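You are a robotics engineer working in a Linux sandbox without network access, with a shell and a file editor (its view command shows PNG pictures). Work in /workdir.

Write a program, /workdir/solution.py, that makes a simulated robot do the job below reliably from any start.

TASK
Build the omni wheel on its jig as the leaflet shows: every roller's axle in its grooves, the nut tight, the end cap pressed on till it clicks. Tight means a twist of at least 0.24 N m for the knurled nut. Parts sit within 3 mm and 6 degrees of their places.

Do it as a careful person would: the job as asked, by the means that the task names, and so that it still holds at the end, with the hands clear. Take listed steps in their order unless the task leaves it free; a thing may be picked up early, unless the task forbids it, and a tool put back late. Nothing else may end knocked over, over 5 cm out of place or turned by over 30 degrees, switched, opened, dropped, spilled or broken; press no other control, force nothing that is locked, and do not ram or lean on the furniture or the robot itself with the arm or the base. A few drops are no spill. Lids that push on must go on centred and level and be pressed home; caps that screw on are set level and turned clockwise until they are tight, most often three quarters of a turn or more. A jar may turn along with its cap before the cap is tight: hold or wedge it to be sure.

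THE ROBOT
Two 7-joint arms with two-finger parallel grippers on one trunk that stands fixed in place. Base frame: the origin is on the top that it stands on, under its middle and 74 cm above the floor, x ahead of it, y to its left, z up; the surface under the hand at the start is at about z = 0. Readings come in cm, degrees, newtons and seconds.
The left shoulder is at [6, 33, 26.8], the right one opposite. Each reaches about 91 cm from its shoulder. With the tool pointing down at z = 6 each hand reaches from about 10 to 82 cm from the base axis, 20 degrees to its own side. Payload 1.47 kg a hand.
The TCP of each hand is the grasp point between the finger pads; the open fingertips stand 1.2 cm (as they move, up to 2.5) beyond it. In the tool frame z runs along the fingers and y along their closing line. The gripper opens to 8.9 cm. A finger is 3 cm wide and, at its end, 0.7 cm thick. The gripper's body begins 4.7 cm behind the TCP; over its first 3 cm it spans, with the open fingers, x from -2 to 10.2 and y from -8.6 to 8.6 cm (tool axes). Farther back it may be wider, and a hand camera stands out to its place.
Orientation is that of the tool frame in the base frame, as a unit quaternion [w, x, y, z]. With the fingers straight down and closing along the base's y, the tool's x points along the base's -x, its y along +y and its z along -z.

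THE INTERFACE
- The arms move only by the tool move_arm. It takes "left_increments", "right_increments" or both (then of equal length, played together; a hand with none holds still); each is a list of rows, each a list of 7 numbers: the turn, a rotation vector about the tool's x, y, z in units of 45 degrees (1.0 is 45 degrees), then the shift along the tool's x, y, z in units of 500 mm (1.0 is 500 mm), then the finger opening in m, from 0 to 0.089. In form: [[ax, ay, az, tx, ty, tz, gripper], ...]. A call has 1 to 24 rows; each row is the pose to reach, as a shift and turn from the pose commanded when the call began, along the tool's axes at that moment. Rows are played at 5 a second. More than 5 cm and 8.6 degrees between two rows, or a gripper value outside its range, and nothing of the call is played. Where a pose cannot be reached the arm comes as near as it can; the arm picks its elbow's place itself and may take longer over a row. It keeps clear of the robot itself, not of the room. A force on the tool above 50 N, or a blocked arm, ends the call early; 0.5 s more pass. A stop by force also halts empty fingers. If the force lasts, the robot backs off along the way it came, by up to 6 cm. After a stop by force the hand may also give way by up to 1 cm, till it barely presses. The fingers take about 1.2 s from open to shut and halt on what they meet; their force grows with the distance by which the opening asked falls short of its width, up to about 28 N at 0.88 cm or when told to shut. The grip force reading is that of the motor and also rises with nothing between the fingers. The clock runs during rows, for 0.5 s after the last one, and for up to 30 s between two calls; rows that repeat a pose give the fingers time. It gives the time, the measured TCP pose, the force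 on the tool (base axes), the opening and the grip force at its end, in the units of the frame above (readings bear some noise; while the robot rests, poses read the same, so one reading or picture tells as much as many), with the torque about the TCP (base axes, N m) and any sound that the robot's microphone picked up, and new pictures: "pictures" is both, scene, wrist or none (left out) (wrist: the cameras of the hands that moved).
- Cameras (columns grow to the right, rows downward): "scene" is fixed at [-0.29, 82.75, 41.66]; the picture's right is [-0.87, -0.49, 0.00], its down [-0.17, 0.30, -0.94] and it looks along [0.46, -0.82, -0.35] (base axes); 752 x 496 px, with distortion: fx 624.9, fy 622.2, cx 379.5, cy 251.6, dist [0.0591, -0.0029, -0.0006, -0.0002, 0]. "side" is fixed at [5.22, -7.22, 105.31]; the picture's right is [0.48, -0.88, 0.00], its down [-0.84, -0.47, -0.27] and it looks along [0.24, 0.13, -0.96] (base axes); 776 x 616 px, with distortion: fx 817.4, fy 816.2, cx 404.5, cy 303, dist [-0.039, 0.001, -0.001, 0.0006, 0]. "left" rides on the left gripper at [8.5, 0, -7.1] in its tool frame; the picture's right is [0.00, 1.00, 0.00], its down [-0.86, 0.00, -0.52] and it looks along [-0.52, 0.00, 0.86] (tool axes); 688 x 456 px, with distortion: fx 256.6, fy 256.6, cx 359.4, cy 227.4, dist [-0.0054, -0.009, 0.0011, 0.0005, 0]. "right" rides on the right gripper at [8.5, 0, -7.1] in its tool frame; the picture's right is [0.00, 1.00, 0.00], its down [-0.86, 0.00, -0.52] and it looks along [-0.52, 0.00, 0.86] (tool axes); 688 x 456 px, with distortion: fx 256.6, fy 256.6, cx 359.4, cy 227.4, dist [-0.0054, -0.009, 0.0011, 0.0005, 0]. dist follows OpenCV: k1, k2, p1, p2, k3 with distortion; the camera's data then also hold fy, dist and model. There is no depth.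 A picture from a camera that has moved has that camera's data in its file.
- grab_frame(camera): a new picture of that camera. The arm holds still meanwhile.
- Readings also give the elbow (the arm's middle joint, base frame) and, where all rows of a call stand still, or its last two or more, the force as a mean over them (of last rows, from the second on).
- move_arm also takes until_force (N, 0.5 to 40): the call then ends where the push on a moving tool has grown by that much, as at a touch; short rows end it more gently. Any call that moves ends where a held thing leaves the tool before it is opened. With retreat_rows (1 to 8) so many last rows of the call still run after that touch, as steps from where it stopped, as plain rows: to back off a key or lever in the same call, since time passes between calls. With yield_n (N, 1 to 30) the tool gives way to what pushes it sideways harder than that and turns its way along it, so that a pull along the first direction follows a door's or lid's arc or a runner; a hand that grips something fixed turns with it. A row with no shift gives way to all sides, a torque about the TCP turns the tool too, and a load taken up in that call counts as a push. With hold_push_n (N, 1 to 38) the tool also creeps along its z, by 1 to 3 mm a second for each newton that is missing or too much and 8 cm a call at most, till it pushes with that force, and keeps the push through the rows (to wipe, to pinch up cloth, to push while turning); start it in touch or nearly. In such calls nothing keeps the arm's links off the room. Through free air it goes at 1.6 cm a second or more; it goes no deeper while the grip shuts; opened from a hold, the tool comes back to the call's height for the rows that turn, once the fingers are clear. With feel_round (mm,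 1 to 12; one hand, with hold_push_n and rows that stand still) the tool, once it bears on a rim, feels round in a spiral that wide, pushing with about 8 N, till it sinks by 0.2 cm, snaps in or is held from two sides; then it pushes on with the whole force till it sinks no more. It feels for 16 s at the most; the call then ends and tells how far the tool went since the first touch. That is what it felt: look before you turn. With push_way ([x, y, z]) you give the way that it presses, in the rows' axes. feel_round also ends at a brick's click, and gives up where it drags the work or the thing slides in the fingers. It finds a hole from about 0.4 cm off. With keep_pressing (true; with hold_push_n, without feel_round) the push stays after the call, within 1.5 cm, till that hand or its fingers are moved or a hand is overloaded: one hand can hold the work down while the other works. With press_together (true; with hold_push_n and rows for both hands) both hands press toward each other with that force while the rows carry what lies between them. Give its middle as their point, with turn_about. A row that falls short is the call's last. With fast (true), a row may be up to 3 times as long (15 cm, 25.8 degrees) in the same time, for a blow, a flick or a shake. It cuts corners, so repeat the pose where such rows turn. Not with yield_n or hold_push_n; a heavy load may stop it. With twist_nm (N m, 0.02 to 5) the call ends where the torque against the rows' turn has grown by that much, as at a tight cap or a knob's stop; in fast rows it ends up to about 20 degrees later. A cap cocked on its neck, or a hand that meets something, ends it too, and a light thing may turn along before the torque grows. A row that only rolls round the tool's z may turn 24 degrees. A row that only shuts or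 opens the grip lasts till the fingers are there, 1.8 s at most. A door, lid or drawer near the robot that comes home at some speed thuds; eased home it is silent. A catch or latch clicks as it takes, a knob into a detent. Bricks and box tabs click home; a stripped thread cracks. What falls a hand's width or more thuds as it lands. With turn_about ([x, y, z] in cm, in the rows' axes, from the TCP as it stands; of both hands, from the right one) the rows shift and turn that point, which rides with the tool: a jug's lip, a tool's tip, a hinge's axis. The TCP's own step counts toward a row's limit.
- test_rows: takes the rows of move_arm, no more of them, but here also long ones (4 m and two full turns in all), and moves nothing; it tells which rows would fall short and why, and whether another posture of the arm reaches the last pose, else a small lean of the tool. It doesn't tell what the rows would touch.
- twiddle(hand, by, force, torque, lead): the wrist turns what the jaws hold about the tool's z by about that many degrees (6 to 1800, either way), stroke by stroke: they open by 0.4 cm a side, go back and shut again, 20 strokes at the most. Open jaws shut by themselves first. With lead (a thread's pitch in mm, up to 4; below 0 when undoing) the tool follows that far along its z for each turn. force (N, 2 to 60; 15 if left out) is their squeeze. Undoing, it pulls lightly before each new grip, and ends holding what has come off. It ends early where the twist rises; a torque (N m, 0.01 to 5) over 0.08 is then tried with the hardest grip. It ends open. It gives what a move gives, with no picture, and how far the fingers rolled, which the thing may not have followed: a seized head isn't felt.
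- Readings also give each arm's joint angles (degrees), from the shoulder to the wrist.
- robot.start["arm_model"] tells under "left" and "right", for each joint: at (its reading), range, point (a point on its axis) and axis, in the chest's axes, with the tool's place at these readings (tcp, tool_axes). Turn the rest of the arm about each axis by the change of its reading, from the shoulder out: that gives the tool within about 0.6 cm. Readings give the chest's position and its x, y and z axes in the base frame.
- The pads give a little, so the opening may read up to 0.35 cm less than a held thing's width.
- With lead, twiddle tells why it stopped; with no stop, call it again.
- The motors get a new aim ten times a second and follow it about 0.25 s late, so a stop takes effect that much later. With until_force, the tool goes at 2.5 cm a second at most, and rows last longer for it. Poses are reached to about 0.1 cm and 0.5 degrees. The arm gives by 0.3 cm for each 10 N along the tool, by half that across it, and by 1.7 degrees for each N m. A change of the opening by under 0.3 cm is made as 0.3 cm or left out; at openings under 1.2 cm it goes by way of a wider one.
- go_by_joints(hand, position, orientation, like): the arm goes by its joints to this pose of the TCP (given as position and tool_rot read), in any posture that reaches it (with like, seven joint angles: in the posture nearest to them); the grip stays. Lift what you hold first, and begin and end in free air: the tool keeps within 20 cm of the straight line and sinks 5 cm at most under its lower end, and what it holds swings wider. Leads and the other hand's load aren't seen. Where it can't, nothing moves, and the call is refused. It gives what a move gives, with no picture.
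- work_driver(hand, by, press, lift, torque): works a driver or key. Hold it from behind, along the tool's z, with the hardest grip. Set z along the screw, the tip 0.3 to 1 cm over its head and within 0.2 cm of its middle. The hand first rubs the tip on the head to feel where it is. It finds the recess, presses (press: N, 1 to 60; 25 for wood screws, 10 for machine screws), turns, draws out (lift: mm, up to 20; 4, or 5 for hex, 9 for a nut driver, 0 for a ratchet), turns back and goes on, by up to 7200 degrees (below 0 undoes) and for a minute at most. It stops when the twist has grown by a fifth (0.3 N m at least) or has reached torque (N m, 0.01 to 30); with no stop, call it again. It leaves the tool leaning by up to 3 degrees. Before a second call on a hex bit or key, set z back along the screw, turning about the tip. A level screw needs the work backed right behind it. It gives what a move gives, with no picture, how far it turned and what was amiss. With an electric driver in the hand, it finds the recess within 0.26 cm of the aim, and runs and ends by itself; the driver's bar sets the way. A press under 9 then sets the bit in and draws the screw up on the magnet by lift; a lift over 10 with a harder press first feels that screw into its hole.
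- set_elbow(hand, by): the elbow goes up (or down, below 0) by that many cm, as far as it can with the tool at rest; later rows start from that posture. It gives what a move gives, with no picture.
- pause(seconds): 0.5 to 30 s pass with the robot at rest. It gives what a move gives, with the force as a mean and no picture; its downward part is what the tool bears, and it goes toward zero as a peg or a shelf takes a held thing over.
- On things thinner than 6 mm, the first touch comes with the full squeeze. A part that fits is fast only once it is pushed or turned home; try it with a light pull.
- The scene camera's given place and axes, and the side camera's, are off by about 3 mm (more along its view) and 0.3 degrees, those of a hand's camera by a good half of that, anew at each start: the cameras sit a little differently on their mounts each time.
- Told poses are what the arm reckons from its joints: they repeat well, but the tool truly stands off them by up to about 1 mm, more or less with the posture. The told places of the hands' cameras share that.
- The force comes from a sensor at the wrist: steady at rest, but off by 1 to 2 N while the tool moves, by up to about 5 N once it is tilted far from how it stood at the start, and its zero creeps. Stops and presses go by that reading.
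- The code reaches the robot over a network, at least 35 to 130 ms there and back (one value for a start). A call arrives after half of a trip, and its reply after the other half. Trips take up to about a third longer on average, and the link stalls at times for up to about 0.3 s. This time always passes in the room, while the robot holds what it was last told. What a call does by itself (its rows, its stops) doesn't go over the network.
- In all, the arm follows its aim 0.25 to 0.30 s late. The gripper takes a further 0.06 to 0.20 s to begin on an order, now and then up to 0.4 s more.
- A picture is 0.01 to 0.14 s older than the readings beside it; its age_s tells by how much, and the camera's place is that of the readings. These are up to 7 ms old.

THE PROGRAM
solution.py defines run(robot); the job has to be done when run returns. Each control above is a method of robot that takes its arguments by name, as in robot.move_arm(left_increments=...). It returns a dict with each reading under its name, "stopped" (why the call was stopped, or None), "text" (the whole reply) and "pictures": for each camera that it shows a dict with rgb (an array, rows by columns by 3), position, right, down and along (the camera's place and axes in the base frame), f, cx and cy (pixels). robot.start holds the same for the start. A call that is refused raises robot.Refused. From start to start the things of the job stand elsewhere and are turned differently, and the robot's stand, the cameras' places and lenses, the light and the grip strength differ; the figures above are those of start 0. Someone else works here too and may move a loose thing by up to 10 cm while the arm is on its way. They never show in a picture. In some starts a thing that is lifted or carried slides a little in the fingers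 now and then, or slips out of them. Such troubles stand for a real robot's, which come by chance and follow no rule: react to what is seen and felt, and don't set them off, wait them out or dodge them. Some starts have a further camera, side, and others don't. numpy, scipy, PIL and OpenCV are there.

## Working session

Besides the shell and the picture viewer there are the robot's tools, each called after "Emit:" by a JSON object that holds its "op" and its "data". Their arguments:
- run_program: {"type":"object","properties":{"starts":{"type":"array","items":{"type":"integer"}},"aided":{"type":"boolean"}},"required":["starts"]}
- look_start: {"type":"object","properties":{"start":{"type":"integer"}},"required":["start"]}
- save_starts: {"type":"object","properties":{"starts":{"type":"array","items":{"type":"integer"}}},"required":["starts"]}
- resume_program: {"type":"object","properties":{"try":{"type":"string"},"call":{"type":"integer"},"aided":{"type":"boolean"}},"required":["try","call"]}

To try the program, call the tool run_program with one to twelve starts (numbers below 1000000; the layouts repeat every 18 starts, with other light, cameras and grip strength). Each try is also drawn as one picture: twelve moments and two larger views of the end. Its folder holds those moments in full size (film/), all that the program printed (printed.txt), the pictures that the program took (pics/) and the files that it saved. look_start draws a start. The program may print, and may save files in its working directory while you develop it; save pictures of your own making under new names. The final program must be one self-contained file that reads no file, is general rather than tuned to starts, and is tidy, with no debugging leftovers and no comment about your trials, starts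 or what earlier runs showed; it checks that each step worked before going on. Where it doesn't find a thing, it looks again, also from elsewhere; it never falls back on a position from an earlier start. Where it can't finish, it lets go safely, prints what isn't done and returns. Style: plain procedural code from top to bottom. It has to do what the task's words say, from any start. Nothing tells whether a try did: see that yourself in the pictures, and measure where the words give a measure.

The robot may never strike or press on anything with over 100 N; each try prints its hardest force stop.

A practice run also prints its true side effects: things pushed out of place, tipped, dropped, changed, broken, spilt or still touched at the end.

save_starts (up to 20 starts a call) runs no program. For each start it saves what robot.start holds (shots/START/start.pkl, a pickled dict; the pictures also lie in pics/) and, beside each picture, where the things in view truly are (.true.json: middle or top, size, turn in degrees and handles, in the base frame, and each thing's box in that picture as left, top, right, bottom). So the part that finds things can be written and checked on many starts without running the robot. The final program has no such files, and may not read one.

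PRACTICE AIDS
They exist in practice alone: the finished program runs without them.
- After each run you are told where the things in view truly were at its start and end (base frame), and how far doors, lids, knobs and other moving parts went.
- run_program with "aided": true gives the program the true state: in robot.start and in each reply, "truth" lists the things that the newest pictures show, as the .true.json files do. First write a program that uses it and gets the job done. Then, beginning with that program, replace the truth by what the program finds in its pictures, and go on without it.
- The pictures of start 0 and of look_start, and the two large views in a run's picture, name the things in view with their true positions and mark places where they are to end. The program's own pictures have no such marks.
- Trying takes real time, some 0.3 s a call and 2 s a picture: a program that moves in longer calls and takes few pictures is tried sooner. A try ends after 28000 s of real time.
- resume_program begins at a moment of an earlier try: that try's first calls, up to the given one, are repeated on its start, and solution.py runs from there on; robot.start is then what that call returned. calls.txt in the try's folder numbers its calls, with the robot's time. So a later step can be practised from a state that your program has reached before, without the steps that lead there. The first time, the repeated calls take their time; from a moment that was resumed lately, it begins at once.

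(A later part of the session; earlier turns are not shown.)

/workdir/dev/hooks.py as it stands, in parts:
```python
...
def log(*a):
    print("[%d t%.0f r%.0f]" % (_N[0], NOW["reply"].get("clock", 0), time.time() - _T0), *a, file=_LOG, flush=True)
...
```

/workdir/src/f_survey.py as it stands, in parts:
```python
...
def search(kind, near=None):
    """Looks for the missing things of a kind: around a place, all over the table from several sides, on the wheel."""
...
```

```bash
cd /workdir && cat src/h_place.py src/i_finish.py src/z_run.py dev/hooks.py dev/lib.py dev/ev.py
```

```text
# ---------------------------------------------------------------- building in

STUD_TOP = 11.87
# Height of each part when built in, height above that at which it first meets the wheel, and at which it is let go.
STACK = {"hub": (2.8, 1.35, 0), "inner spider": (3.4, 5.29, 1.3), "middle spider": (5.07, 3.62, 0),
         "outer spider": (8.0, 0.69, 0), "washer": (8.9, 2.97, 0.4), "nut": (9.3, 2.57, 1.4), "cap": (11.0, 0.87, 0),
         "roller": (None, 1.1, 0)}


def seat(kind, slot):
    """Where a part belongs, from the jig and the parts built in so far."""
    if kind == "roller":
        spider_kind, turn, axle = ("inner spider", 0, 1.45) if slot < 4 else ("middle spider", 45, 2.72)
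        return built(spider_kind)[0]["pose"] @ pose(yaw=turn + 90 * slot) @ pose([SEAT, 0, axle], 90)
    return pose([*built()[0]["pose"][:2, 3], STACK[kind][0]], yaw_of(top_layer()[0]["pose"]))


def top_layer():
    """The uppermost of jig, hub and spiders, and what lies on it."""
    parts = built()
    return parts[max(i for i, thing in enumerate(parts) if thing["kind"] in ("jig", "hub") or "spider" in thing["kind"]):]


def check_wheel(views):
    """Measures where the wheel stands as seen from this posture of the arm; hub and spiders have some play."""
    before = [built()[0]["pose"], top_layer()[0]["pose"]]  # dbg
    fit([built()], views, [0.1, 0.1, 0, 0, 0, 0.1], THINGS, error=0.2)
    if built("hub"):
        fit([built()[1:]], views, [0, 0, 0, 0, 0, 1.5], THINGS, error=0.3)
    if built("inner spider") and not built("outer spider"):
        fit([top_layer()], views, [0.04, 0.04, 0, 0, 0, 1], THINGS, error=0.15)
    log("  wheel", step_between(before[0], built()[0]["pose"])[[0, 1, 5]], "top", step_between(before[1], top_layer()[0]["pose"])[[0, 1, 5]], versus(top_layer()[0]))  # dbg


def downward(hand):
    return (tool(hand)[:3, :3].T @ [0, 0, -1]).tolist()


def push(hand, force=6):
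    move(hand, None, rest=7, hold_push_n=force, push_way=downward(hand))


def wiggle(hand):
    """Turns and shifts the held part a very little to and fro while it presses down."""
    axes, rows = tool(hand)[:3, :3], []
    for phase in np.radians(np.arange(0, 1080, 45)):
        size = min(1, phase / 3, (6 * np.pi - 0.78 - phase) / 3)
        turn, shift = [0, 0, 1.6 * size * math.sin(phase * 2 / 3)], 0.1 * size * np.array([math.cos(phase), math.sin(phase), 0])
        rows.append([*(turn @ axes / 45), *(shift @ axes / 50), NOW[hand]["opening"] / 100])
    call("move_arm", **{hand + "_increments": np.array(rows).tolist()}, hold_push_n=5, push_way=downward(hand))
    note_aim(hand, tool(hand))


def feel(hand, force=8):
    move(hand, None, rest=3, hold_push_n=force, feel_round=3, push_way=downward(hand))


def load_height(hand):
    return (tool(hand) @ NOW[hand]["held"])[2, 3]


def lower_in(hand, entry, bottom, margin):
    """Lowers the held part past the height at which it meets the wheel to the bottom, working it past what it catches on."""
    remedies = [feel, push] * 2 if NOW[hand]["thing"]["kind"] in ("nut", "washer") else [push, wiggle, feel] * 2
    for _ in range(12):
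        height = load_height(hand)
        slow = height > entry - 0.3 or height < bottom + 1.5
        goal = bottom - 0.15 if height < bottom + 1.8 else entry - 0.6 if slow else bottom + 1.2
        stopped = move(hand, raised(aimed(hand), goal - height), step=0.08 if slow else 0.25, until_force=4 if slow else 6)
        log("  lowered to %.2f" % (load_height(hand) - bottom), bool(stopped), forces(hand))  # dbg
        if stopped and load_height(hand) > bottom + margin and holds(hand):
            view = look(hand)
            check_grip(hand, view)
            draw("caught", [NOW[hand]["thing"]] + built(), [view])  # dbg
        if load_height(hand) < bottom + margin or not holds(hand) or (stopped and not remedies):
            break
        if stopped:
            name = remedies[0].__name__  # dbg
            remedies.pop(0)(hand)
            log("  %s to %.2f" % (name, load_height(hand) - bottom), forces(hand))  # dbg
    return holds(hand) and load_height(hand) < bottom + margin


def turn_in_seat(hand, thing, held, slot):
    """How a part held thus is best turned in its seat, or None if the hand can't put it in."""
    kind = thing["kind"]
    cost, gap, turn = best_turn(hand, thing, held, seat(kind, slot), (24, 32) if slot < 4 else (14, 22), STACK[kind][2])
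    log("  turn in seat", hand, kind, slot, "cost %.0f gap %.2f" % (cost, gap))  # dbg
    if kind == "roller":
        firm = abs(held[0, 3]) < 1.1 and held[2, 3] < fingertip(GRIPS[kind][0]) - 0.08
        return turn if cost < 200 and firm and abs(held[1, 0]) < 0.5 and gap > -0.05 else None
    return turn if cost < 200 and -held[2, 2] > 0.99 else None


def line_up(hand, slot):
    """Brings the held part just over its seat, correcting by sight on the way. Gives its turn in the seat, or None."""
    thing = NOW[hand]["thing"]
    kind = thing["kind"]
    bottom, entry, _ = STACK[kind]

    def aim(height):
        return raised(seat(kind, slot) @ turn @ inv(NOW[hand]["held"]), height)

    turn = turn_in_seat(hand, thing, NOW[hand]["held"], slot)
    if turn is None or not travel(hand, aim(0)):
        return None
    clear = entry + 3.5 if kind in ("roller", "hub") else STUD_TOP + 1.5 - bottom
    for height in (clear, entry + 0.6):
        if not holds(hand) or move(hand, aim(height), step=2 if height == clear else 0.5, until_force=8):
            return None
        view = look(hand)
        merit = check_grip(hand, view)
        check_wheel([view])
        draw("insert", [thing] + built(), [view])  # dbg
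        if merit < SURE:
            return None
        move(hand, aim(height))
    move(hand, aim(entry + 0.3))
    log("  miss", step_between(tool(hand), aim(entry + 0.3)))  # dbg
    return turn


def miss_from_seat(thing, target, views):
    """Fits a part at or somewhat over its seat: how far it is off, and how well the views agree."""
    axes, trials = pose(yaw=yaw_of(target))[:3, :3], []
    for height in (0, 0.4, 0.8, 1.2):
        trial = {**thing, "pose": raised(target, height)}
        if thing["kind"] == "nut":
            trial["pose"] = max([trial["pose"] @ pose(yaw=yaw) for yaw in range(0, 30, 6)],
                                key=lambda T: agreement({**thing, "pose": T}, views, built()))
        others = [t for t in THINGS if t is not thing]
        fit([[trial]], views, [0.2, 0.2, 0.3, 0 if thing["kind"] == "roller" else 2, 2, 3], others, axes, 0.2)
        trials.append((agreement(trial, views, others) - 0.05 * (height > 0), trial["pose"]))
    merit, thing["pose"] = max(trials, key=lambda t: t[0])
    return step_between(target, thing["pose"], axes), merit


def check_seat(thing, target, views):
    """Looks whether a part that has been let go lies in its seat; if not, it counts as loose where it is seen."""
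    miss, merit = miss_from_seat(thing, target, views)
    log("  placed", miss, "merit %.2f" % merit, versus(thing))  # dbg
    draw("placed", [thing] + built(), views)  # dbg
    x, y, z, roll, pitch, yaw = abs(miss)
    if thing["kind"] == "roller":
        seated = x < 0.45 and y + 2.7 * math.radians(yaw) < 0.24 and z < 0.25 and pitch < 6
    else:
        seated = max(x, y, z) < 0.27 and max(roll, pitch) < (3 if "spider" in thing["kind"] else 6)
    forget(thing)
    if merit > SURE:
        T = nudged(target, [0, 0, 0, 0, 0, miss[5] * (thing["kind"] != "roller")]) if seated else thing["pose"]
        THINGS.append({"kind": thing["kind"], "pose": T, "built": seated, "step": thing["step"]})
    log("NOTE not seated") if not (seated and merit > SURE) else None  # dbg
    return seated and merit > SURE


def look_at_wheel(hand):
    views = [look(hand)] + side_look(hand)
    check_wheel(views)
    return views


def check_rollers(hand):
    """Looks again at the rollers of the top layer, one of which may have left its grooves."""
    for thing in top_layer()[1:]:
        T = pose(seat(*thing["step"])[:3, 3], yaw_of(seat(*thing["step"])) + 90) @ pose([0, 0, 9]) @ DOWN
        if thing["kind"] == "roller" and any(travel(hand, T @ pose(yaw=turn)) and not move(hand, T @ pose(yaw=turn))
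                                             for turn in (0, 90, -90, 180)):
            views = look_at_wheel(hand)
            check_seat(thing, seat(*thing["step"]), views)


def screw_down(hand, thing):
    """Runs the nut, which has been started on the stud, down and tightens it. Tells whether it is seen to be down."""
    axis = seat("nut", 0)[:3, 3] * [1, 1, 0] + [0, 0, 9.9 + fingertip(3.2)]
    T = pose(axis, yaw_of(aimed(hand) @ DOWN)) @ DOWN
    grip(hand, 4.8)
    NOW[hand]["thing"] = None
    for attempt in range(3):
        move(hand, raised(T, max(0, aimed(hand)[2, 3] - T[2, 3])))
        move(hand, T, step=0.3, until_force=6)
        stopped = None
        for turn in [-360] * (attempt > 0) + [900] * 5:
            stopped = call("twiddle", hand=hand, by=turn, force=15, torque=0.35 if turn > 0 else 0.8,
                           lead=math.copysign(1.5, turn))["stopped"]
            note_aim(hand, tool(hand))
            log("  twiddled", turn, stopped, forces(hand))  # dbg
            if stopped and turn > 0:
                break
        grip(hand, 4.8)
        T = pose(axis, yaw_of(aimed(hand) @ DOWN)) @ DOWN
        move(hand, raised(T, 5))
        views = look_at_wheel(hand)
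        miss, merit = miss_from_seat(thing, seat("nut", 0), views)
        log("  nut", miss, "merit %.2f" % merit, versus(thing))  # dbg
        if merit < SURE or norm(miss[:2]) > 0.5:
            forget(thing)
            return False
        if "rose to the torque" in str(stopped) and miss[2] < 0.27:
            return check_seat(thing, seat("nut", 0), views)
    raise RuntimeError("the nut is on the stud but doesn't run down tight")


def press_on(hand):
    """Presses the held cap onto the stud till it clicks."""
    NOW["heard"] = ""
    move(hand, raised(aimed(hand), -1.0), step=0.08, until_force=3)
    for press, force in ((feel, 14), (push, 20), (feel, 26)):
        if holds(hand) and not clicked():
            press(hand, force)
            log("  pressed", force, "%.2f" % (load_height(hand) - STACK["cap"][0]), forces(hand))  # dbg
    return clicked()


def clicked():
    return "snap" in NOW["heard"] or "click" in NOW["heard"]


def build_in(hand, step):
    """Puts the held part into the wheel; if it won't go in, puts it down on the table."""
    thing, (kind, slot) = NOW[hand]["thing"], step
    _, entry, release = STACK[kind]
    thing["step"], stuck = step, 0
    for _ in range(3):
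        turn = line_up(hand, slot)
        if turn is None:
            break
        checkpoint("over_" + kind) if kind in ("nut", "cap") else None  # dbg
        target = seat(kind, slot) @ turn
        if press_on(hand) if kind == "cap" else lower_in(hand, target[2, 3] + entry, target[2, 3] + release,
                                                         0.5 if kind == "hub" else 0.24):
            thing["pose"] = target
            if kind == "nut":
                return screw_down(hand, thing)
            let_go(hand)
            views = look_at_wheel(hand)
            return check_seat(thing, seat(kind, slot) @ turn, views)
        stuck += 1
        lift(hand)
    lift(hand)
    if check_load(hand):
        set_down(hand)
    if stuck > 1 and "spider" in kind:
        check_rollers(hand)
    return False


# ---------------------------------------------------------------- the job

ORDER = [("hub", 0), ("inner spider", 0), *[("roller", k) for k in range(4)], ("middle spider", 0),
         *[("roller", k) for k in range(4, 8)], ("outer spider", 0), ("washer", 0), ("nut", 0), ("cap", 0)]


def in_the_way(thing):
    """Whether a loose part would lie on or under the wheel, or so near to it that it could hardly be gripped."""
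    wheel = finished_wheel()
    if thing["kind"] == "hub" or apart(thing, wheel) > 17:
        return False
    if norm(skin(thing)[:, :2] - wheel["pose"][:2, 3], axis=1).min() < 6.7:
        return True
    fixed = [t for t in THINGS if t["kind"] not in GRIPS]
    with_wheel, without = [min([way[0] for way in grasps(thing, things)], default=200) for things in (fixed + [wheel], fixed)]
    log("in the way?", thing["kind"], describe(thing), round(with_wheel), round(without))  # dbg
    return with_wheel > without + 20


def take_one(things, handicap):
    """Picks up whichever of the things is easiest to get at. Gives the hand that has it, or None."""
    plans = []
    for thing in sorted(things, key=lambda t: apart(t, built()[0]) + 50 * t.get("hard", 0)):
        plans.append((plan_grasp(thing, handicap), thing))
        thing["hard"] = plans[-1][0][0] > 35
        if not thing["hard"]:
            break
    plan, thing = min(plans, key=lambda option: option[0][0])
    thing["tries"] = thing.get("tries", 0) + 1
    return plan[1] if plan[1] and pick(thing, plan) else None


def clear_the_jig():
    """Moves the parts that are in the wheel's way to free spots of the table."""
    for _ in range(12):
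        for thing in loose():
            if "in the way" not in thing:
                thing["in the way"] = in_the_way(thing)
        things = [thing for thing in loose() if thing["in the way"] and thing.get("tries", 0) < 5]
        if not things:
            break
        hand = take_one(things, dict.fromkeys(HANDS, 0))
        if hand:
            NOW[hand]["thing"]["in the way"] = False
            set_down(hand)
        checkpoint("aside")  # dbg


def try_step(step):
    """One attempt to fetch a part and build it in, with the hand that can put it in if both reach it."""
    kind, slot = step
    closed, height, beyond, yaws = GRIPS[kind]
    plain = inv(pose([0, 0, height], yaws[0]) @ DOWN @ pose([0, 0, beyond - fingertip(closed)]))
    handicap = {hand: 2 * REGRIP * (turn_in_seat(hand, {"kind": kind}, plain, slot) is None) for hand in HANDS}
    hand = take_one(loose(kind), handicap)
    if hand:
        build_in(hand, step)


def steps_left():
    return [step for step in ORDER if step not in [thing.get("step") for thing in built()]]


def build_wheel():
    attempts = dict.fromkeys(ORDER, 0)
    while steps_left():
        step = steps_left()[0]
        checkpoint("step%d" % len(built()))  # dbg
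        attempts[step] += 1
        if attempts[step] > 12:
            raise RuntimeError(f"the {step[0]} could not be built in")
        for kind in GRIPS:
            if len(known(kind)) < WANTED[kind] and not search(kind) and kind == step[0] and not loose(kind):
                raise RuntimeError(f"the {kind} is not to be found")
        clear_the_jig()
        if loose(step[0]):
            try_step(step)


def run(robot):
    NOW.update(robot=robot, reply=robot.start, heard="")
    for hand in HANDS:
        NOW[hand] = {"opening": 8.9, "offset": np.zeros(3), "thing": None}
        note_aim(hand, tool(hand))
    load_arms(robot.start)
    load_cameras(robot.start) if not RESUME else None
    try:
        restore() or survey()
        log([(t["kind"], describe(t)) for t in THINGS])  # dbg
        build_wheel()
    except (RuntimeError, robot.Refused) as trouble:
        print("Stopped:", trouble)
    for hand in HANDS:
        if holds(hand):
            set_down(hand)
        park(hand)
    print("Not built in: " + ", ".join(kind for kind, _ in steps_left()) if steps_left() else "The wheel is built.")
# ---- dev hooks
import pickle, time, os
np.set_printoptions(precision=2, suppress=True, linewidth=220)
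_LOG = open("log.txt", "w")
_N = [0]
_TRUTH = [[]]
_T0 = time.time()
_NAMES = {'drive hub': 'hub', 'clamp washer': 'washer', 'knurled nut': 'nut', 'end cap': 'cap', 'roller holder': 'tray', 'washer rest': 'rest'}
_MID = {'hub': 4.53, 'inner spider': .825, 'middle spider': 1.46, 'outer spider': .44, 'washer': .2, 'nut': .7, 'cap': .8, 'roller': 0}
def log(*a):
    print("[%d t%.0f r%.0f]" % (_N[0], NOW["reply"].get("clock", 0), time.time() - _T0), *a, file=_LOG, flush=True)
def describe(t):
    T = t["pose"]
    return "(%.2f %.2f %.2f y%.1f t%.1f)" % (*T[:3, 3], yaw_of(T), math.degrees(math.asin(np.clip(T[2, 0], -1, 1))) if t["kind"] == "roller" else math.degrees(math.acos(min(1, T[2, 2]))))
def versus(t):
    ts = [u for u in _TRUTH[0] if _NAMES.get(u["name"], u["name"]) == t["kind"]]
    if not ts: return ""
    c = put(t["pose"], [0, 0, _MID[t["kind"]]])
    u = min(ts, key=lambda u: norm(c - u["centre"]))
    return "| true-est %s dyaw %.1f tilt %s" % (u["centre"] - c, (u["yaw"] - yaw_of(t["pose"]) + 45) % 90 - 45, u.get("tilt"))
def forces(h):
    return "F %s M %s w %.2f" % (NOW["reply"][h + "_force"], NOW["reply"][h + "_wrist_torque"], width(h))
def draw(name, things, views):
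    ims = []
    for v in views:
        pts = [project(v, put(t["pose"], visible_edges(t, v, THINGS)[0])) for t in things]
        al = np.vstack(pts + [np.zeros((0, 2))])
        if not len(al): al = np.array([[0, 0], [688, 456.]])
        lo, hi = al.min(0), al.max(0); mid = (lo + hi) / 2; s = 600 / max(130, max(hi - lo) + 30)
        A = np.array([[s, 0, 300 - s * mid[0]], [0, s, 300 - s * mid[1]]])
        im = cv2.warpAffine((255 * (v["lens"]["rgb"][..., ::-1] / 255.) ** .65).astype(np.uint8), A, (600, 600), flags=cv2.INTER_CUBIC)
        for k, P in enumerate(pts):
            for p in P: cv2.circle(im, tuple(np.round((p * s + A[:, 2]) * 8).astype(int)), 7, (0, 255, 0) if k == 0 else (0, 255, 255), -1, 16, 3)
        cv2.putText(im, "%d %s" % (_N[0], name), (5, 20), 0, .6, (0, 0, 255), 2)
        ims.append(im)
    for k, im in enumerate(ims): cv2.imwrite("d%03d_%s%d.jpg" % (_N[0], name, k), im)
    pickle.dump({"views": [{k: v[k] for k in ("hand", "tool", "opening", "lens")} for v in views], "things": things, "state": _state(), "truth": _TRUTH[0]}, open("d%03d_%s.pkl" % (_N[0], name), "wb"))
def _state():
    return {"NOW": {k: v for k, v in NOW.items() if k not in ("robot", "reply", "heard")}, "reply": {k: v for k, v in NOW["reply"].items() if k != "pictures"}, "ARM": ARM, "MOUNT": MOUNT, "ROOM": ROOM, "THINGS": THINGS, "N": _N[0]}
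def checkpoint(name):
    log("checkpoint", name)
    pickle.dump(_state(), open("c%03d.pkl" % _N[0], "wb"))
def restore():
    if not RESUME: return False
    s = pickle.load(open(RESUME, "rb"))
    NOW.update(s["NOW"]); ARM.update(s["ARM"]); MOUNT.update(s["MOUNT"]); ROOM.update(s["ROOM"]); THINGS[:] = s["THINGS"]; _N[0] = s["N"]
    NOW["reply"] = s["reply"]
    for h in HANDS: NOW[h].setdefault("aim", tool(h))
    for t, step in zip(built()[1:], ORDER): t.setdefault("step", step)
    return True
def _extra(r):
    return " | ".join(l for l in r["text"].splitlines() if not l.startswith(("clock", "left_", "right_", "chest", "left joints", "right joints", "head pan")))
_call = call
def call(name, **a):
    try:
        r = _call(name, **a)
    except NOW["robot"].Refused as e:
        _N[0] += REFUSED_COUNTS
        log("      REFUSED", name, str(e)[:200])
        raise
    _N[0] += 1
    ex = _extra(r)
    if ex or r["stopped"]:
        log("      %s stopped=%s | %s" % (name, r["stopped"], ex[:500]))
    return r
REFUSED_COUNTS = 0
def look(hand):
    r = NOW["robot"].grab_frame(camera=hand)
    _N[0] += 1
    _TRUTH[0] = r.get("truth", [])
    return make_view(hand, r["pictures"][hand])
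import pickle,glob,sys,time,os
for f in sorted(glob.glob('/workdir/src/*.py')): exec(open(f).read())
np.set_printoptions(precision=2,suppress=True,linewidth=200)
NAMES={'drive hub':'hub','clamp washer':'washer','knurled nut':'nut','end cap':'cap','roller holder':'tray','washer rest':'rest'}
def truth_thing(t):
    k=NAMES.get(t['name'],t['name']);c=np.array(t['centre'],float)
    if k=='roller': return {'kind':k,'pose':pose(c,t['yaw']+90),'tilt':t.get('tilt')}
    c[2]=1.0 if k=='washer' else 0
    return {'kind':k,'pose':pose(c,t['yaw'])}
def load_survey(f):
    d=pickle.load(open(f,'rb'))
    NOW.update(reply=d['start'],left={'opening':8.9,'offset':np.zeros(3)},right={'opening':8.9,'offset':np.zeros(3)});load_arms(d['start']);load_cameras(d['start'])
    views=[];truth={}
    for v in d['views']:
        NOW['reply']=v['reply'];views.append(make_view(v['hand'],v['pic']))
        for t in v['truth']: truth[(t['name'],tuple(t['centre']))]=truth_thing(t)
    return views,list(truth.values())
SURVEYS=sorted(glob.glob('/workdir/runs/00[678]_*/survey.pkl'))
def show(view,gam=.7): return np.ascontiguousarray((255*(view['lens']['rgb'][...,::-1]/255.)**gam).astype(np.uint8))
def sheet(ims,cols,name='a'):
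    ims=list(ims)
    while len(ims)%cols: ims.append(ims[0]*0)
    cv2.imwrite(f'/workdir/pics/{name}.png',np.vstack([np.hstack(ims[k:k+cols]) for k in range(0,len(ims),cols)]))

def log(*a): print(*a)
def describe(t):
    T = t["pose"]
    return "(%.2f %.2f %.2f y%.1f t%.1f)" % (*T[:3, 3], yaw_of(T), math.degrees(math.asin(np.clip(T[2, 0], -1, 1))) if t["kind"] == "roller" else math.degrees(math.acos(min(1, T[2, 2]))))
def versus(t): return ""
def draw(*a): pass
def checkpoint(*a): pass
def load_state(f):
    d=pickle.load(open(f if f.startswith('/') else '/workdir/runs/'+f,'rb')); s=d.get('state',d)
    NOW.update(s["NOW"]); ARM.update(s["ARM"]); MOUNT.update(s["MOUNT"]); ROOM.update(s["ROOM"]); THINGS[:] = s["THINGS"]; NOW['reply']=s['reply']
    views=[]
    for v in d.get('views',[]):
        image = cv2.GaussianBlur(v['lens']["rgb"].astype(np.float32) / 255, (0, 0), 0.7)
        views.append({**v,'image':image,'gradients':gradients(image),'colours':colour_maps(v['hand'],image)})
    return views,d.get('things'),d.get('truth')
import sys,re,glob
# ev.py run [from to] : notable events, or everything in a range of calls
def short(l):
    l=re.sub(r'^\[(\d+) t\d+ r\d+\]\s+',r'\1 ',l.rstrip()).replace('array','').replace('np.float64','')
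    l=re.sub(r'stopped=(.*?) \| \1',r'stopped=\1',l)
    l=l.replace("the force on the tool changed by as much as was asked; the commanded pose now lies on the row's line, as far along as the tool got","FORCE")
    return re.sub(r'\s+',' ',l).replace('[ ','[').replace(' ]',']')[:W]
W=190
for d in sorted(glob.glob('/workdir/runs/'+sys.argv[1])):
    print('==',d.split('/')[-1])
    seen={}
    for l in open(d+'/log.txt'):
        m=re.match(r'\[(\d+) ',l)
        if not m: continue
        n=int(m.group(1))
        if len(sys.argv)>2:
            if int(sys.argv[2])<=n<=int(sys.argv[3]) and not re.search(r'checkpoint|stopped in row \d+ \(\w+ hand\): the force on the tool changed by as much as was asked(?!.*heard)',l): print(short(l))
            continue
        note=re.search(r'LOST|REFUSED|park:|travel:|heard|out of reach|left the|blocked|above 50|(wiggle|feel) to|NOTE',l)
        mm=re.search(r'merit (-?[\d.]+)',l)
        if mm and 'detect' not in l and float(mm.group(1))<0.48: note=True
        v=re.search(r'  (grip|placed|set down) \[([^\]]*)\]',l)
        if v:
            a=[abs(float(x)) for x in v.group(2).split()]
            if max(a[:3])>0.26 or max(a[3:])>3.5: note=True
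        if note:
            key=re.sub(r'[-\d. ]+','',short(l))[:22]
            seen[key]=seen.get(key,0)+1
            if seen[key]<=(1 if re.search('REFUSED|park|travel',l) else 3): print(short(l))
    print('   repeats:',{k:v for k,v in seen.items() if v>3 or (v>1 and re.search('REFUSED|park|travel',k))})
```

```bash
cd /workdir && ls runs | tail -12 && python3 dev/ev.py 017_start42 380 440 | head -90; ls runs/017_start42 | head -100 | tr '\n' ' '
```

```text
011_start8
012_start0
013_start0
014_start0
015_start0
016_start11
017_start37
017_start38
017_start39
017_start40
017_start41
017_start42
== 017_start42
380 grip [-0.05 -0. -0.02 0. -0.42 1.55] merit 0.65 0 | true-est [0.07 -0.24 0.18] dyaw -0.2 tilt 32
380 wheel [-0.05 -0. -0.07] top [-0.05 0. -0.02] | true-est [0.08 -0.11 -0.03] dyaw 0.3 tilt 0
382 miss [0.03 0.04 -0.03 0.25 0.19 0.05]
383 lowered to -0.09 False F [-1.6, 0.2, 2.1] M [0.14, -0.18, -0.05] w 2.73
389 wheel [-0. -0.06 -0.38] top [0. -0.05 -0.71] | true-est [-0.02 -0.16 -0.03] dyaw 0.1 tilt 0
389 placed [-0.09 -0.01 -0.02 -0. 1.59 1.19] merit 0.64 | true-est [0.05 -0.16 0.03] dyaw -1.1 tilt 32
389 turn in seat left roller 7 cost 22 gap 0.13
389 turn in seat right roller 7 cost 22 gap 0.13
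389 plan roller (11.95 -4.47 1.22 y49.9 t2.4) cost 58 left (([0. , -0.4, 1.4]), ([90., -15., 0.]), 7.6)
396 pick (11.95 -4.47 1.22 y49.9 t2.4) -> (11.94 -4.47 1.27 y48.4 t2.6) merit 0.70 | true-est [0.06 -0.03 0.13] dyaw 1.6 tilt 0
399 gripped F [-0.7, -0.9, 1.1] M [0.13, -0.13, -0.02] w 5.93 24.2 [-0.01 -0.03 0.03 -0.07 -0.11 0.]
401 turn in seat left roller 7 cost 70 gap -0.32
401 spot [17. 4. 1.39] cost 3
402 go_by_joints stopped=stopped (left hand): the held thing left the tool; the commanded pose is now the measured one | heard: thud | stopped (left hand): the held thing left the tool; the 
402 aim left [-1.85 -5.49 0.62 8.2 2.62 29.67]
404 LOST roller (16.99 4.04 7.42 y-90.0 t-0.2)
411 aim right [-0.07 0.12 0.03 -0.47 -0.12 -0.01]
412 detect roller (26.07 -9.21 1.73 y153.6 t-1.5) score 0.85 merit 0.30
412 detect roller (32.79 -8.96 1.70 y20.0 t0.0) score 0.79 merit 0.12
412 detect roller (24.90 -0.47 1.73 y51.8 t5.6) score 0.75 merit 0.12
412 detect roller (32.40 -11.77 1.61 y26.9 t-0.2) score 0.74 merit 0.00
412 detect roller (26.36 -2.07 1.15 y21.7 t-12.2) score 0.74 merit 0.47
412 detect roller (32.11 -6.86 1.70 y20.4 t-3.5) score 0.62 merit 0.27
412 detect roller (24.73 -8.21 1.74 y129.0 t1.2) score 0.59 merit 0.42
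412 plan roller (24.73 -8.21 1.74 y129.0 t1.2) cost 92 left (([-0. , 0.7, 1.3]), ([-90., -30., 0.]), 7.6)
419 pick (24.73 -8.21 1.74 y129.0 t1.2) -> (24.89 -8.04 1.73 y135.5 t4.7) merit 0.21 | true-est [-0.69 3.64 3.17] dyaw 42.5 tilt 30
419 LOST roller (24.89 -8.04 1.73 y135.5 t4.7)
427 detect roller (26.15 -9.08 1.79 y149.4 t-4.5) score 0.77 merit 0.12
427 detect roller (32.74 -8.94 1.69 y14.7 t-11.2) score 0.74 merit 0.18
427 detect roller (25.10 -0.48 1.87 y42.4 t0.6) score 0.68 merit 0.04
427 detect roller (26.62 -2.10 1.82 y11.4 t10.0) score 0.68 merit 0.53
427 plan roller (26.62 -2.10 1.82 y11.4 t10.0) cost 1000 None None
427 plan roller (26.62 -2.10 1.82 y11.4 t10.0) cost 1000 None None
427 plan roller (26.62 -2.10 1.82 y11.4 t10.0) cost 1000 None None
427 plan roller (26.62 -2.10 1.82 y11.4 t10.0) cost 1000 None None
427 plan roller (26.62 -2.10 1.82 y11.4 t10.0) cost 1000 None None
427 turn in seat left roller 7 cost 24 gap 0.13
427 turn in seat right roller 7 cost 21 gap 0.13
427 plan roller (26.62 -2.10 1.82 y11.4 t10.0) cost 1000 None None
427 turn in seat left roller 7 cost 24 gap 0.13
427 turn in seat right roller 7 cost 21 gap 0.13
427 plan roller (26.62 -2.10 1.82 y11.4 t10.0) cost 1000 None None
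427 turn in seat left roller 7 cost 24 gap 0.13
427 turn in seat right roller 7 cost 21 gap 0.13
427 plan roller (26.62 -2.10 1.82 y11.4 t10.0) cost 1000 None None
427 turn in seat left roller 7 cost 24 gap 0.13
427 turn in seat right roller 7 cost 21 gap 0.13
427 plan roller (26.62 -2.10 1.82 y11.4 t10.0) cost 1000 None None
427 turn in seat left roller 7 cost 24 gap 0.13
427 turn in seat right roller 7 cost 21 gap 0.13
427 plan roller (26.62 -2.10 1.82 y11.4 t10.0) cost 1000 None None
427 turn in seat left roller 7 cost 24 gap 0.13
427 turn in seat right roller 7 cost 21 gap 0.13
427 plan roller (26.62 -2.10 1.82 y11.4 t10.0) cost 1000 None None
427 turn in seat left roller 7 cost 24 gap 0.13
427 turn in seat right roller 7 cost 21 gap 0.13
427 plan roller (26.62 -2.10 1.82 y11.4 t10.0) cost 1000 None None
427 turn in seat left roller 7 cost 24 gap 0.13
427 turn in seat right roller 7 cost 21 gap 0.13
427 plan roller (26.62 -2.10 1.82 y11.4 t10.0) cost 1000 None None
427 turn in seat left roller 7 cost 24 gap 0.13
427 turn in seat right roller 7 cost 21 gap 0.13
427 plan roller (26.62 -2.10 1.82 y11.4 t10.0) cost 1000 None None
427 turn in seat left roller 7 cost 24 gap 0.13
427 turn in seat right roller 7 cost 21 gap 0.13
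427 plan roller (26.62 -2.10 1.82 y11.4 t10.0) cost 1000 None None
427 turn in seat left roller 7 cost 24 gap 0.13
427 turn in seat right roller 7 cost 21 gap 0.13
427 plan roller (26.62 -2.10 1.82 y11.4 t10.0) cost 1000 None None
   repeats: {}
c051.pkl c071.pkl c088.pkl c108.pkl c141.pkl c169.pkl c196.pkl c224.pkl c253.pkl c280.pkl c307.pkl c334.pkl c361.pkl c389.pkl c412.pkl c427.pkl calls.txt d058_pick.pkl d058_pick0.jpg d058_pick1.jpg d066_aside.pkl d066_aside0.jpg d075_pick.pkl d075_pick0.jpg d083_aside.pkl d083_aside0.jpg d095_pick.pkl d095_pick0.jpg d095_pick1.jpg d103_aside.pkl d103_aside0.jpg d115_pick.pkl d115_pick0.jpg d115_pick1.jpg d123_insert.pkl d123_insert0.jpg d126_insert.pkl d126_insert0.jpg d130_caught.pkl d130_caught0.jpg d133_caught.pkl d133_caught0.jpg d141_placed.pkl d141_placed0.jpg d141_placed1.jpg d147_pick.pkl d147_pick0.jpg d155_insert.pkl d155_insert0.jpg d158_insert.pkl d158_insert0.jpg d169_placed.pkl d169_placed0.jpg d169_placed1.jpg d176_pick.pkl d176_pick0.jpg d176_pick1.jpg d184_insert.pkl d184_insert0.jpg d187_insert.pkl d187_insert0.jpg d196_placed.pkl d196_placed0.jpg d196_placed1.jpg d204_pick.pkl d204_pick0.jpg d204_pick1.jpg d212_insert.pkl d212_insert0.jpg d215_insert.pkl d215_insert0.jpg d224_placed.pkl d224_placed0.jpg d224_placed1.jpg d232_pick.pkl d232_pick0.jpg d232_pick1.jpg d241_insert.pkl d241_insert0.jpg d244_insert.pkl d244_insert0.jpg d253_placed.pkl d253_placed0.jpg d253_placed1.jpg d260_pick.pkl d260_pick0.jpg d260_pick1.jpg d268_insert.pkl d268_insert0.jpg d271_insert.pkl d271_insert0.jpg d280_placed.pkl d280_placed0.jpg d280_placed1.jpg d285_pick.pkl d285_pick0.jpg d293_insert.pkl d293_insert0.jpg d296_insert.pkl d296_insert0.jpg 
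```

```bash
cd /workdir && ls runs/017_start42 | tail -50 | tr '\n' ' '; python3 dev/cat.py 500 3 'runs/017_start42/d396_pick*.jpg' ; cat dev/cat.py; cat runs/017_start42/printed.txt | tail -30
```

```text
d314_pick.pkl d314_pick0.jpg d314_pick1.jpg d322_insert.pkl d322_insert0.jpg d325_insert.pkl d325_insert0.jpg d334_placed.pkl d334_placed0.jpg d334_placed1.jpg d341_pick.pkl d341_pick0.jpg d341_pick1.jpg d349_insert.pkl d349_insert0.jpg d352_insert.pkl d352_insert0.jpg d361_placed.pkl d361_placed0.jpg d361_placed1.jpg d369_pick.pkl d369_pick0.jpg d369_pick1.jpg d377_insert.pkl d377_insert0.jpg d380_insert.pkl d380_insert0.jpg d389_placed.pkl d389_placed0.jpg d389_placed1.jpg d396_pick.pkl d396_pick0.jpg d396_pick1.jpg d412_search.pkl d412_search0.jpg d412_search1.jpg d412_search2.jpg d419_pick.pkl d419_pick0.jpg d419_pick1.jpg d427_search.pkl d427_search0.jpg d427_search1.jpg d427_search2.jpg film film.png log.txt pics printed.txt solution.py import sys,glob,cv2,numpy as np
# cat.py size cols files... -> pics/a.png
size,cols=int(sys.argv[1]),int(sys.argv[2])
fs=[f for p in sys.argv[3:] for f in sorted(glob.glob('/workdir/runs/'+p))]
ims=[cv2.imread(f) for f in fs]
ims=[cv2.resize(i,(size,int(size*ims[0].shape[0]/ims[0].shape[1])),interpolation=cv2.INTER_AREA) for i in ims]
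while len(ims)%cols: ims.append(ims[0]*0)
cv2.imwrite('/workdir/pics/a.png',np.vstack([np.hstack(ims[k:k+cols]) for k in range(0,len(ims),cols)]))
print([f.split('/')[-1] for f in fs])
Stopped: the roller could not be built in
Not built in: roller, outer spider, washer, nut, capTraceback (most recent call last):
  File "/workdir/dev/cat.py", line 8, in <module>
    cv2.imwrite('/workdir/pics/a.png',np.vstack([np.hstack(ims[k:k+cols]) for k in range(0,len(ims),cols)]))
                                      ~~~~~~~~~^^^^^^^^^^^^^^^^^^^^^^^^^^^^^^^^^^^^^^^^^^^^^^^^^^^^^^^^^^^^
    return _nx.concatenate(arrs, 0, dtype=dtype, casting=casting)
           ~~~~~~~~~~~~~~~^^^^^^^^^^^^^^^^^^^^^^^^^^^^^^^^^^^^^^^
ValueError: need at least one array to concatenate
```

View /workdir/start0/pics/000_scene.png

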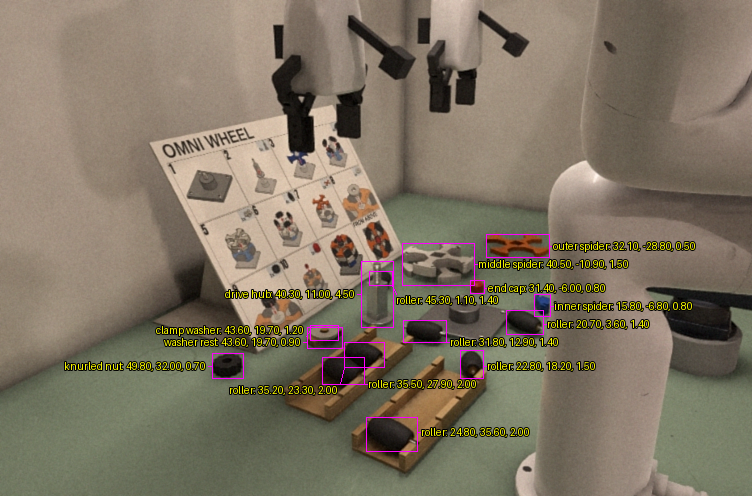

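```bash
cd /workdir && python3 dev/cat.py 500 3 '017_start42/d396_pick*.jpg' '017_start42/d419_pick0.jpg' '017_start42/d412_search*.jpg'
```

```text
['d396_pick0.jpg', 'd396_pick1.jpg', 'd419_pick0.jpg', 'd412_search0.jpg', 'd412_search1.jpg', 'd412_search2.jpg']
```

View /workdir/pics/a.png

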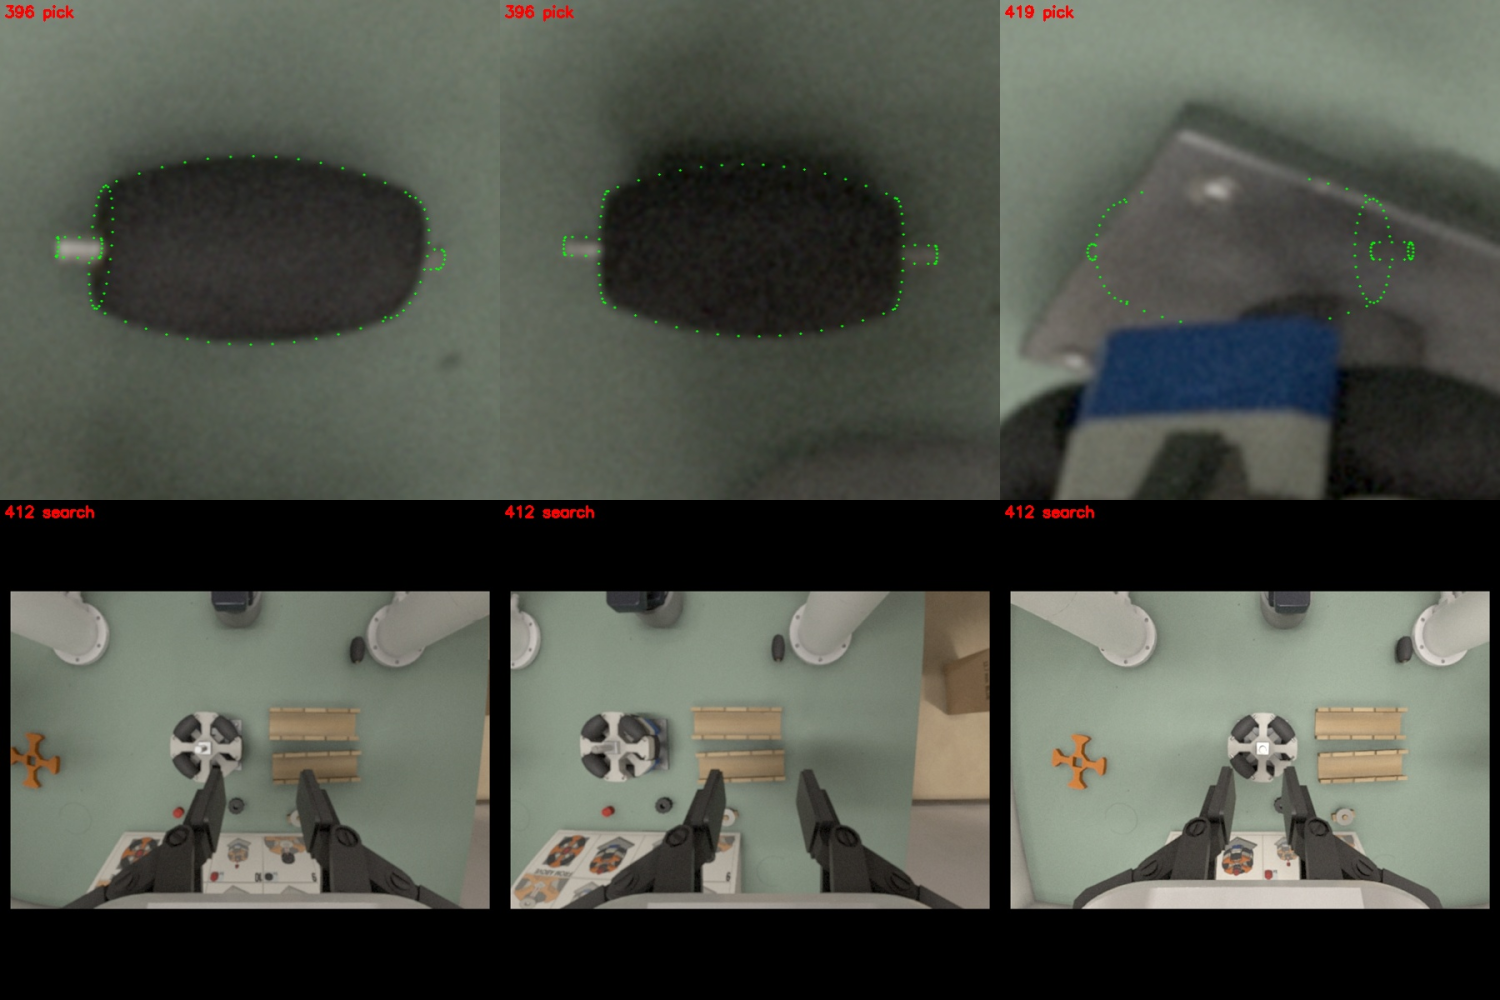

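```bash
cd /workdir && sed -n 395,406p runs/017_start42/calls.txt | cut -c1-260; grep -h "plan roller.*7\.6\|plan roller.*6\.8)" runs/01[2-7]*/log.txt | cut -c1-200; grep -l "left the tool" runs/*/log.txt; grep -h "left the tool" runs/*/log.txt | cut -c1-150
python3 - <<'E'
import re,glob,collections,numpy as np
d=collections.defaultdict(list)
for f in glob.glob('/workdir/runs/01[2-7]*/log.txt'):
    for l in open(f):
        m=re.search(r'^\[(\d+) .*detect (.*?) \(.*score ([\d.]+) merit ([\d.]+)',l)
        if m: d[m.group(2), int(m.group(1))<60].append((float(m.group(3)),float(m.group(4))))
for k,v in sorted(d.items()): print(k,len(v),sorted(v,key=lambda x:x[1])[:7],'...',sorted(v,key=lambda x:x[1])[-2:])
E
```

```text
395 673.9 s move_arm
396 674.0 s grab_frame
397 675.0 s move_arm
398 677.4 s move_arm
399 679.2 s move_arm
400 680.6 s move_arm
401 682.4 s move_arm
402 684.2 s go_by_joints
403 685.8 s go_by_joints
404 691.4 s move_arm
405 693.0 s move_arm
406 696.3 s go_by_joints
[47 t98 r155] plan roller (27.89 10.38 2.08 y157.6 t1.0) cost 32 right (array([ 0.8, -0.4,  1.8]), array([180.,   0., -12.]), 3.55)
[224 t403 r377] plan roller (11.95 -4.47 1.22 y49.9 t2.4) cost 61 left (array([ 0. , -0.4,  1.4]), array([ 90., -15.,   0.]), 7.6)
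[389 t663 r638] plan roller (11.95 -4.47 1.22 y49.9 t2.4) cost 58 left (array([ 0. , -0.4,  1.4]), array([ 90., -15.,   0.]), 7.6)
[412 t701 r668] plan roller (24.73 -8.21 1.74 y129.0 t1.2) cost 92 left (array([-0. ,  0.7,  1.3]), array([-90., -30.,   0.]), 7.6)
runs/011_start16/log.txt
runs/017_start40/log.txt
runs/017_start42/log.txt
[108 t199 r199]       move_arm stopped=stopped in row 3 (left hand): the held thing left the tool; the commanded pose is now the measured one | stoppe
[533 t874 r826]       move_arm stopped=stopped in row 4 (left hand): the held thing left the tool; the commanded pose is now the measured one | stoppe
[402 t684 r652]       go_by_joints stopped=stopped (left hand): the held thing left the tool; the commanded pose is now the measured one | heard: thud
('cap', True) 6 [(1.64, 0.78), (1.68, 0.82), (1.66, 0.83), (1.7, 0.85), (1.66, 0.86), (1.6, 0.87)] ... [(1.66, 0.86), (1.6, 0.87)]
('hub', True) 6 [(0.93, 0.65), (0.87, 0.67), (1.02, 0.72), (1.05, 0.73), (1.06, 0.74), (1.0, 0.75)] ... [(1.06, 0.74), (1.0, 0.75)]
('inner spider', False) 1 [(1.55, 0.73)] ... [(1.55, 0.73)]
('inner spider', True) 6 [(1.5, 0.72), (1.52, 0.73), (1.54, 0.75), (1.52, 0.75), (1.49, 0.75), (1.47, 0.78)] ... [(1.49, 0.75), (1.47, 0.78)]
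('middle spider', True) 6 [(1.36, 0.66), (1.41, 0.68), (1.42, 0.69), (1.42, 0.69), (1.45, 0.69), (1.34, 0.72)] ... [(1.45, 0.69), (1.34, 0.72)]
('nut', True) 6 [(1.55, 0.61), (1.54, 0.63), (1.54, 0.67), (1.54, 0.68), (1.53, 0.69), (1.55, 0.69)] ... [(1.53, 0.69), (1.55, 0.69)]
('outer spider', False) 1 [(1.65, 0.87)] ... [(1.65, 0.87)]
('outer spider', True) 6 [(1.66, 0.81), (1.65, 0.83), (1.58, 0.83), (1.66, 0.84), (1.66, 0.86), (1.57, 0.87)] ... [(1.66, 0.86), (1.57, 0.87)]
('roller', False) 13 [(0.74, 0.0), (0.68, 0.04), (0.79, 0.12), (0.75, 0.12), (0.77, 0.12), (0.74, 0.18), (0.62, 0.27)] ... [(1.54, 0.66), (1.53, 0.76)]
('roller', True) 48 [(1.41, 0.54), (1.51, 0.6), (1.49, 0.61), (1.49, 0.63), (1.5, 0.63), (1.54, 0.64), (1.48, 0.65)] ... [(1.51, 0.88), (1.49, 0.88)]
('tray', True) 12 [(1.12, 0.71), (1.16, 0.72), (1.21, 0.74), (1.29, 0.75), (1.27, 0.75), (1.17, 0.77), (1.15, 0.78)] ... [(1.38, 0.82), (1.29, 0.82)]
('washer', True) 6 [(1.47, 0.77), (1.45, 0.79), (1.42, 0.84), (1.54, 0.88), (1.44, 0.88), (1.45, 0.89)] ... [(1.44, 0.88), (1.45, 0.89)]
```

```bash
cd /workdir && cat dev/t8.py; ls shots | tr '\n' ' '; ls shots/0 shots/0/pics; python3 -c "
import json;d=json.load(open('shots/0/pics/000_side.true.json'));print(str(d)[:600])"
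```

```text
from lib import *
import lib
lib.log=lambda *a: None
for f in SURVEYS:
    views,truth=load_survey(f)
    measure_room(views)
    jig=candidates('jig',views,*TABLE,1)[0]; jig['built']=True
    THINGS[:]=[jig]+[t for t in truth if t['kind'] in list(GRIPS)+['rest']]
    detect('tray',views,*TABLE,2)
    out=[]
    for t in loose():
        w=in_the_way(t); p=plan_grasp(t,{'left':0,'right':0})
        if w or p[0]>35: out.append('%s(%.0f,%.0f)%s%.0f'%(t['kind'][:5],*t['pose'][:2,3],'W' if w else ':',p[0]))
    ins=[]
    for kind,slot in ORDER:
        closed, height, beyond, yaws = GRIPS[kind]
        plain = inv(pose([0, 0, height], yaws[0]) @ DOWN @ pose([0, 0, beyond - fingertip(closed)]))
        THINGS[:]=[t for t in THINGS if t.get('built')]
        ins.append(''.join(h[0] for h in HANDS if turn_in_seat(h,{'kind':kind},plain,slot) is not None) or 'XX')
        THINGS.append({'kind':kind,'pose':seat(kind,slot),'built':True})
    print(int(f.split('start')[1].split('/')[0])%18,jig['pose'][:2,3].round(),' '.join(out),'|',' '.join(i for i in ins),flush=True)
0 1 10 11 12 13 14 15 16 17 2 3 4 5 6 7 8 9 shots/0:
pics
start.pkl

shots/0/pics:
000_left.json
000_left.png
000_left.true.json
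000_right.json
000_right.png
000_right.true.json
000_scene.json
000_scene.png
000_scene.true.json
000_side.json
000_side.png
000_side.true.json
{'time_s': 0.0, 'things': [{'name': 'drive hub', 'centre': [40.3, 11.0, 4.5], 'size': [4.7, 4.7, 9.1], 'yaw': -108.0, 'tilt': 0, 'foot_top_z': [0.0, 9.1], 'box': [393, 205, 427, 250]}, {'name': 'inner spider', 'centre': [15.8, -6.8, 0.8], 'size': [10.8, 10.8, 1.7], 'yaw': -14.0, 'tilt': 0, 'foot_top_z': [0.0, 1.7], 'box': [391, 406, 488, 504]}, {'name': 'middle spider', 'centre': [40.5, -10.9, 1.5], 'size': [12.2, 12.2, 2.9], 'yaw': -90.0, 'tilt': 0, 'foot_top_z': [0.0, 2.9], 'box': [507, 257, 604, 352]}, {'name': 'outer spider', 'centre': [32.1, -28.8, 0.5], 'size': [12.2, 12.2, 0.9], 'yaw': 
```

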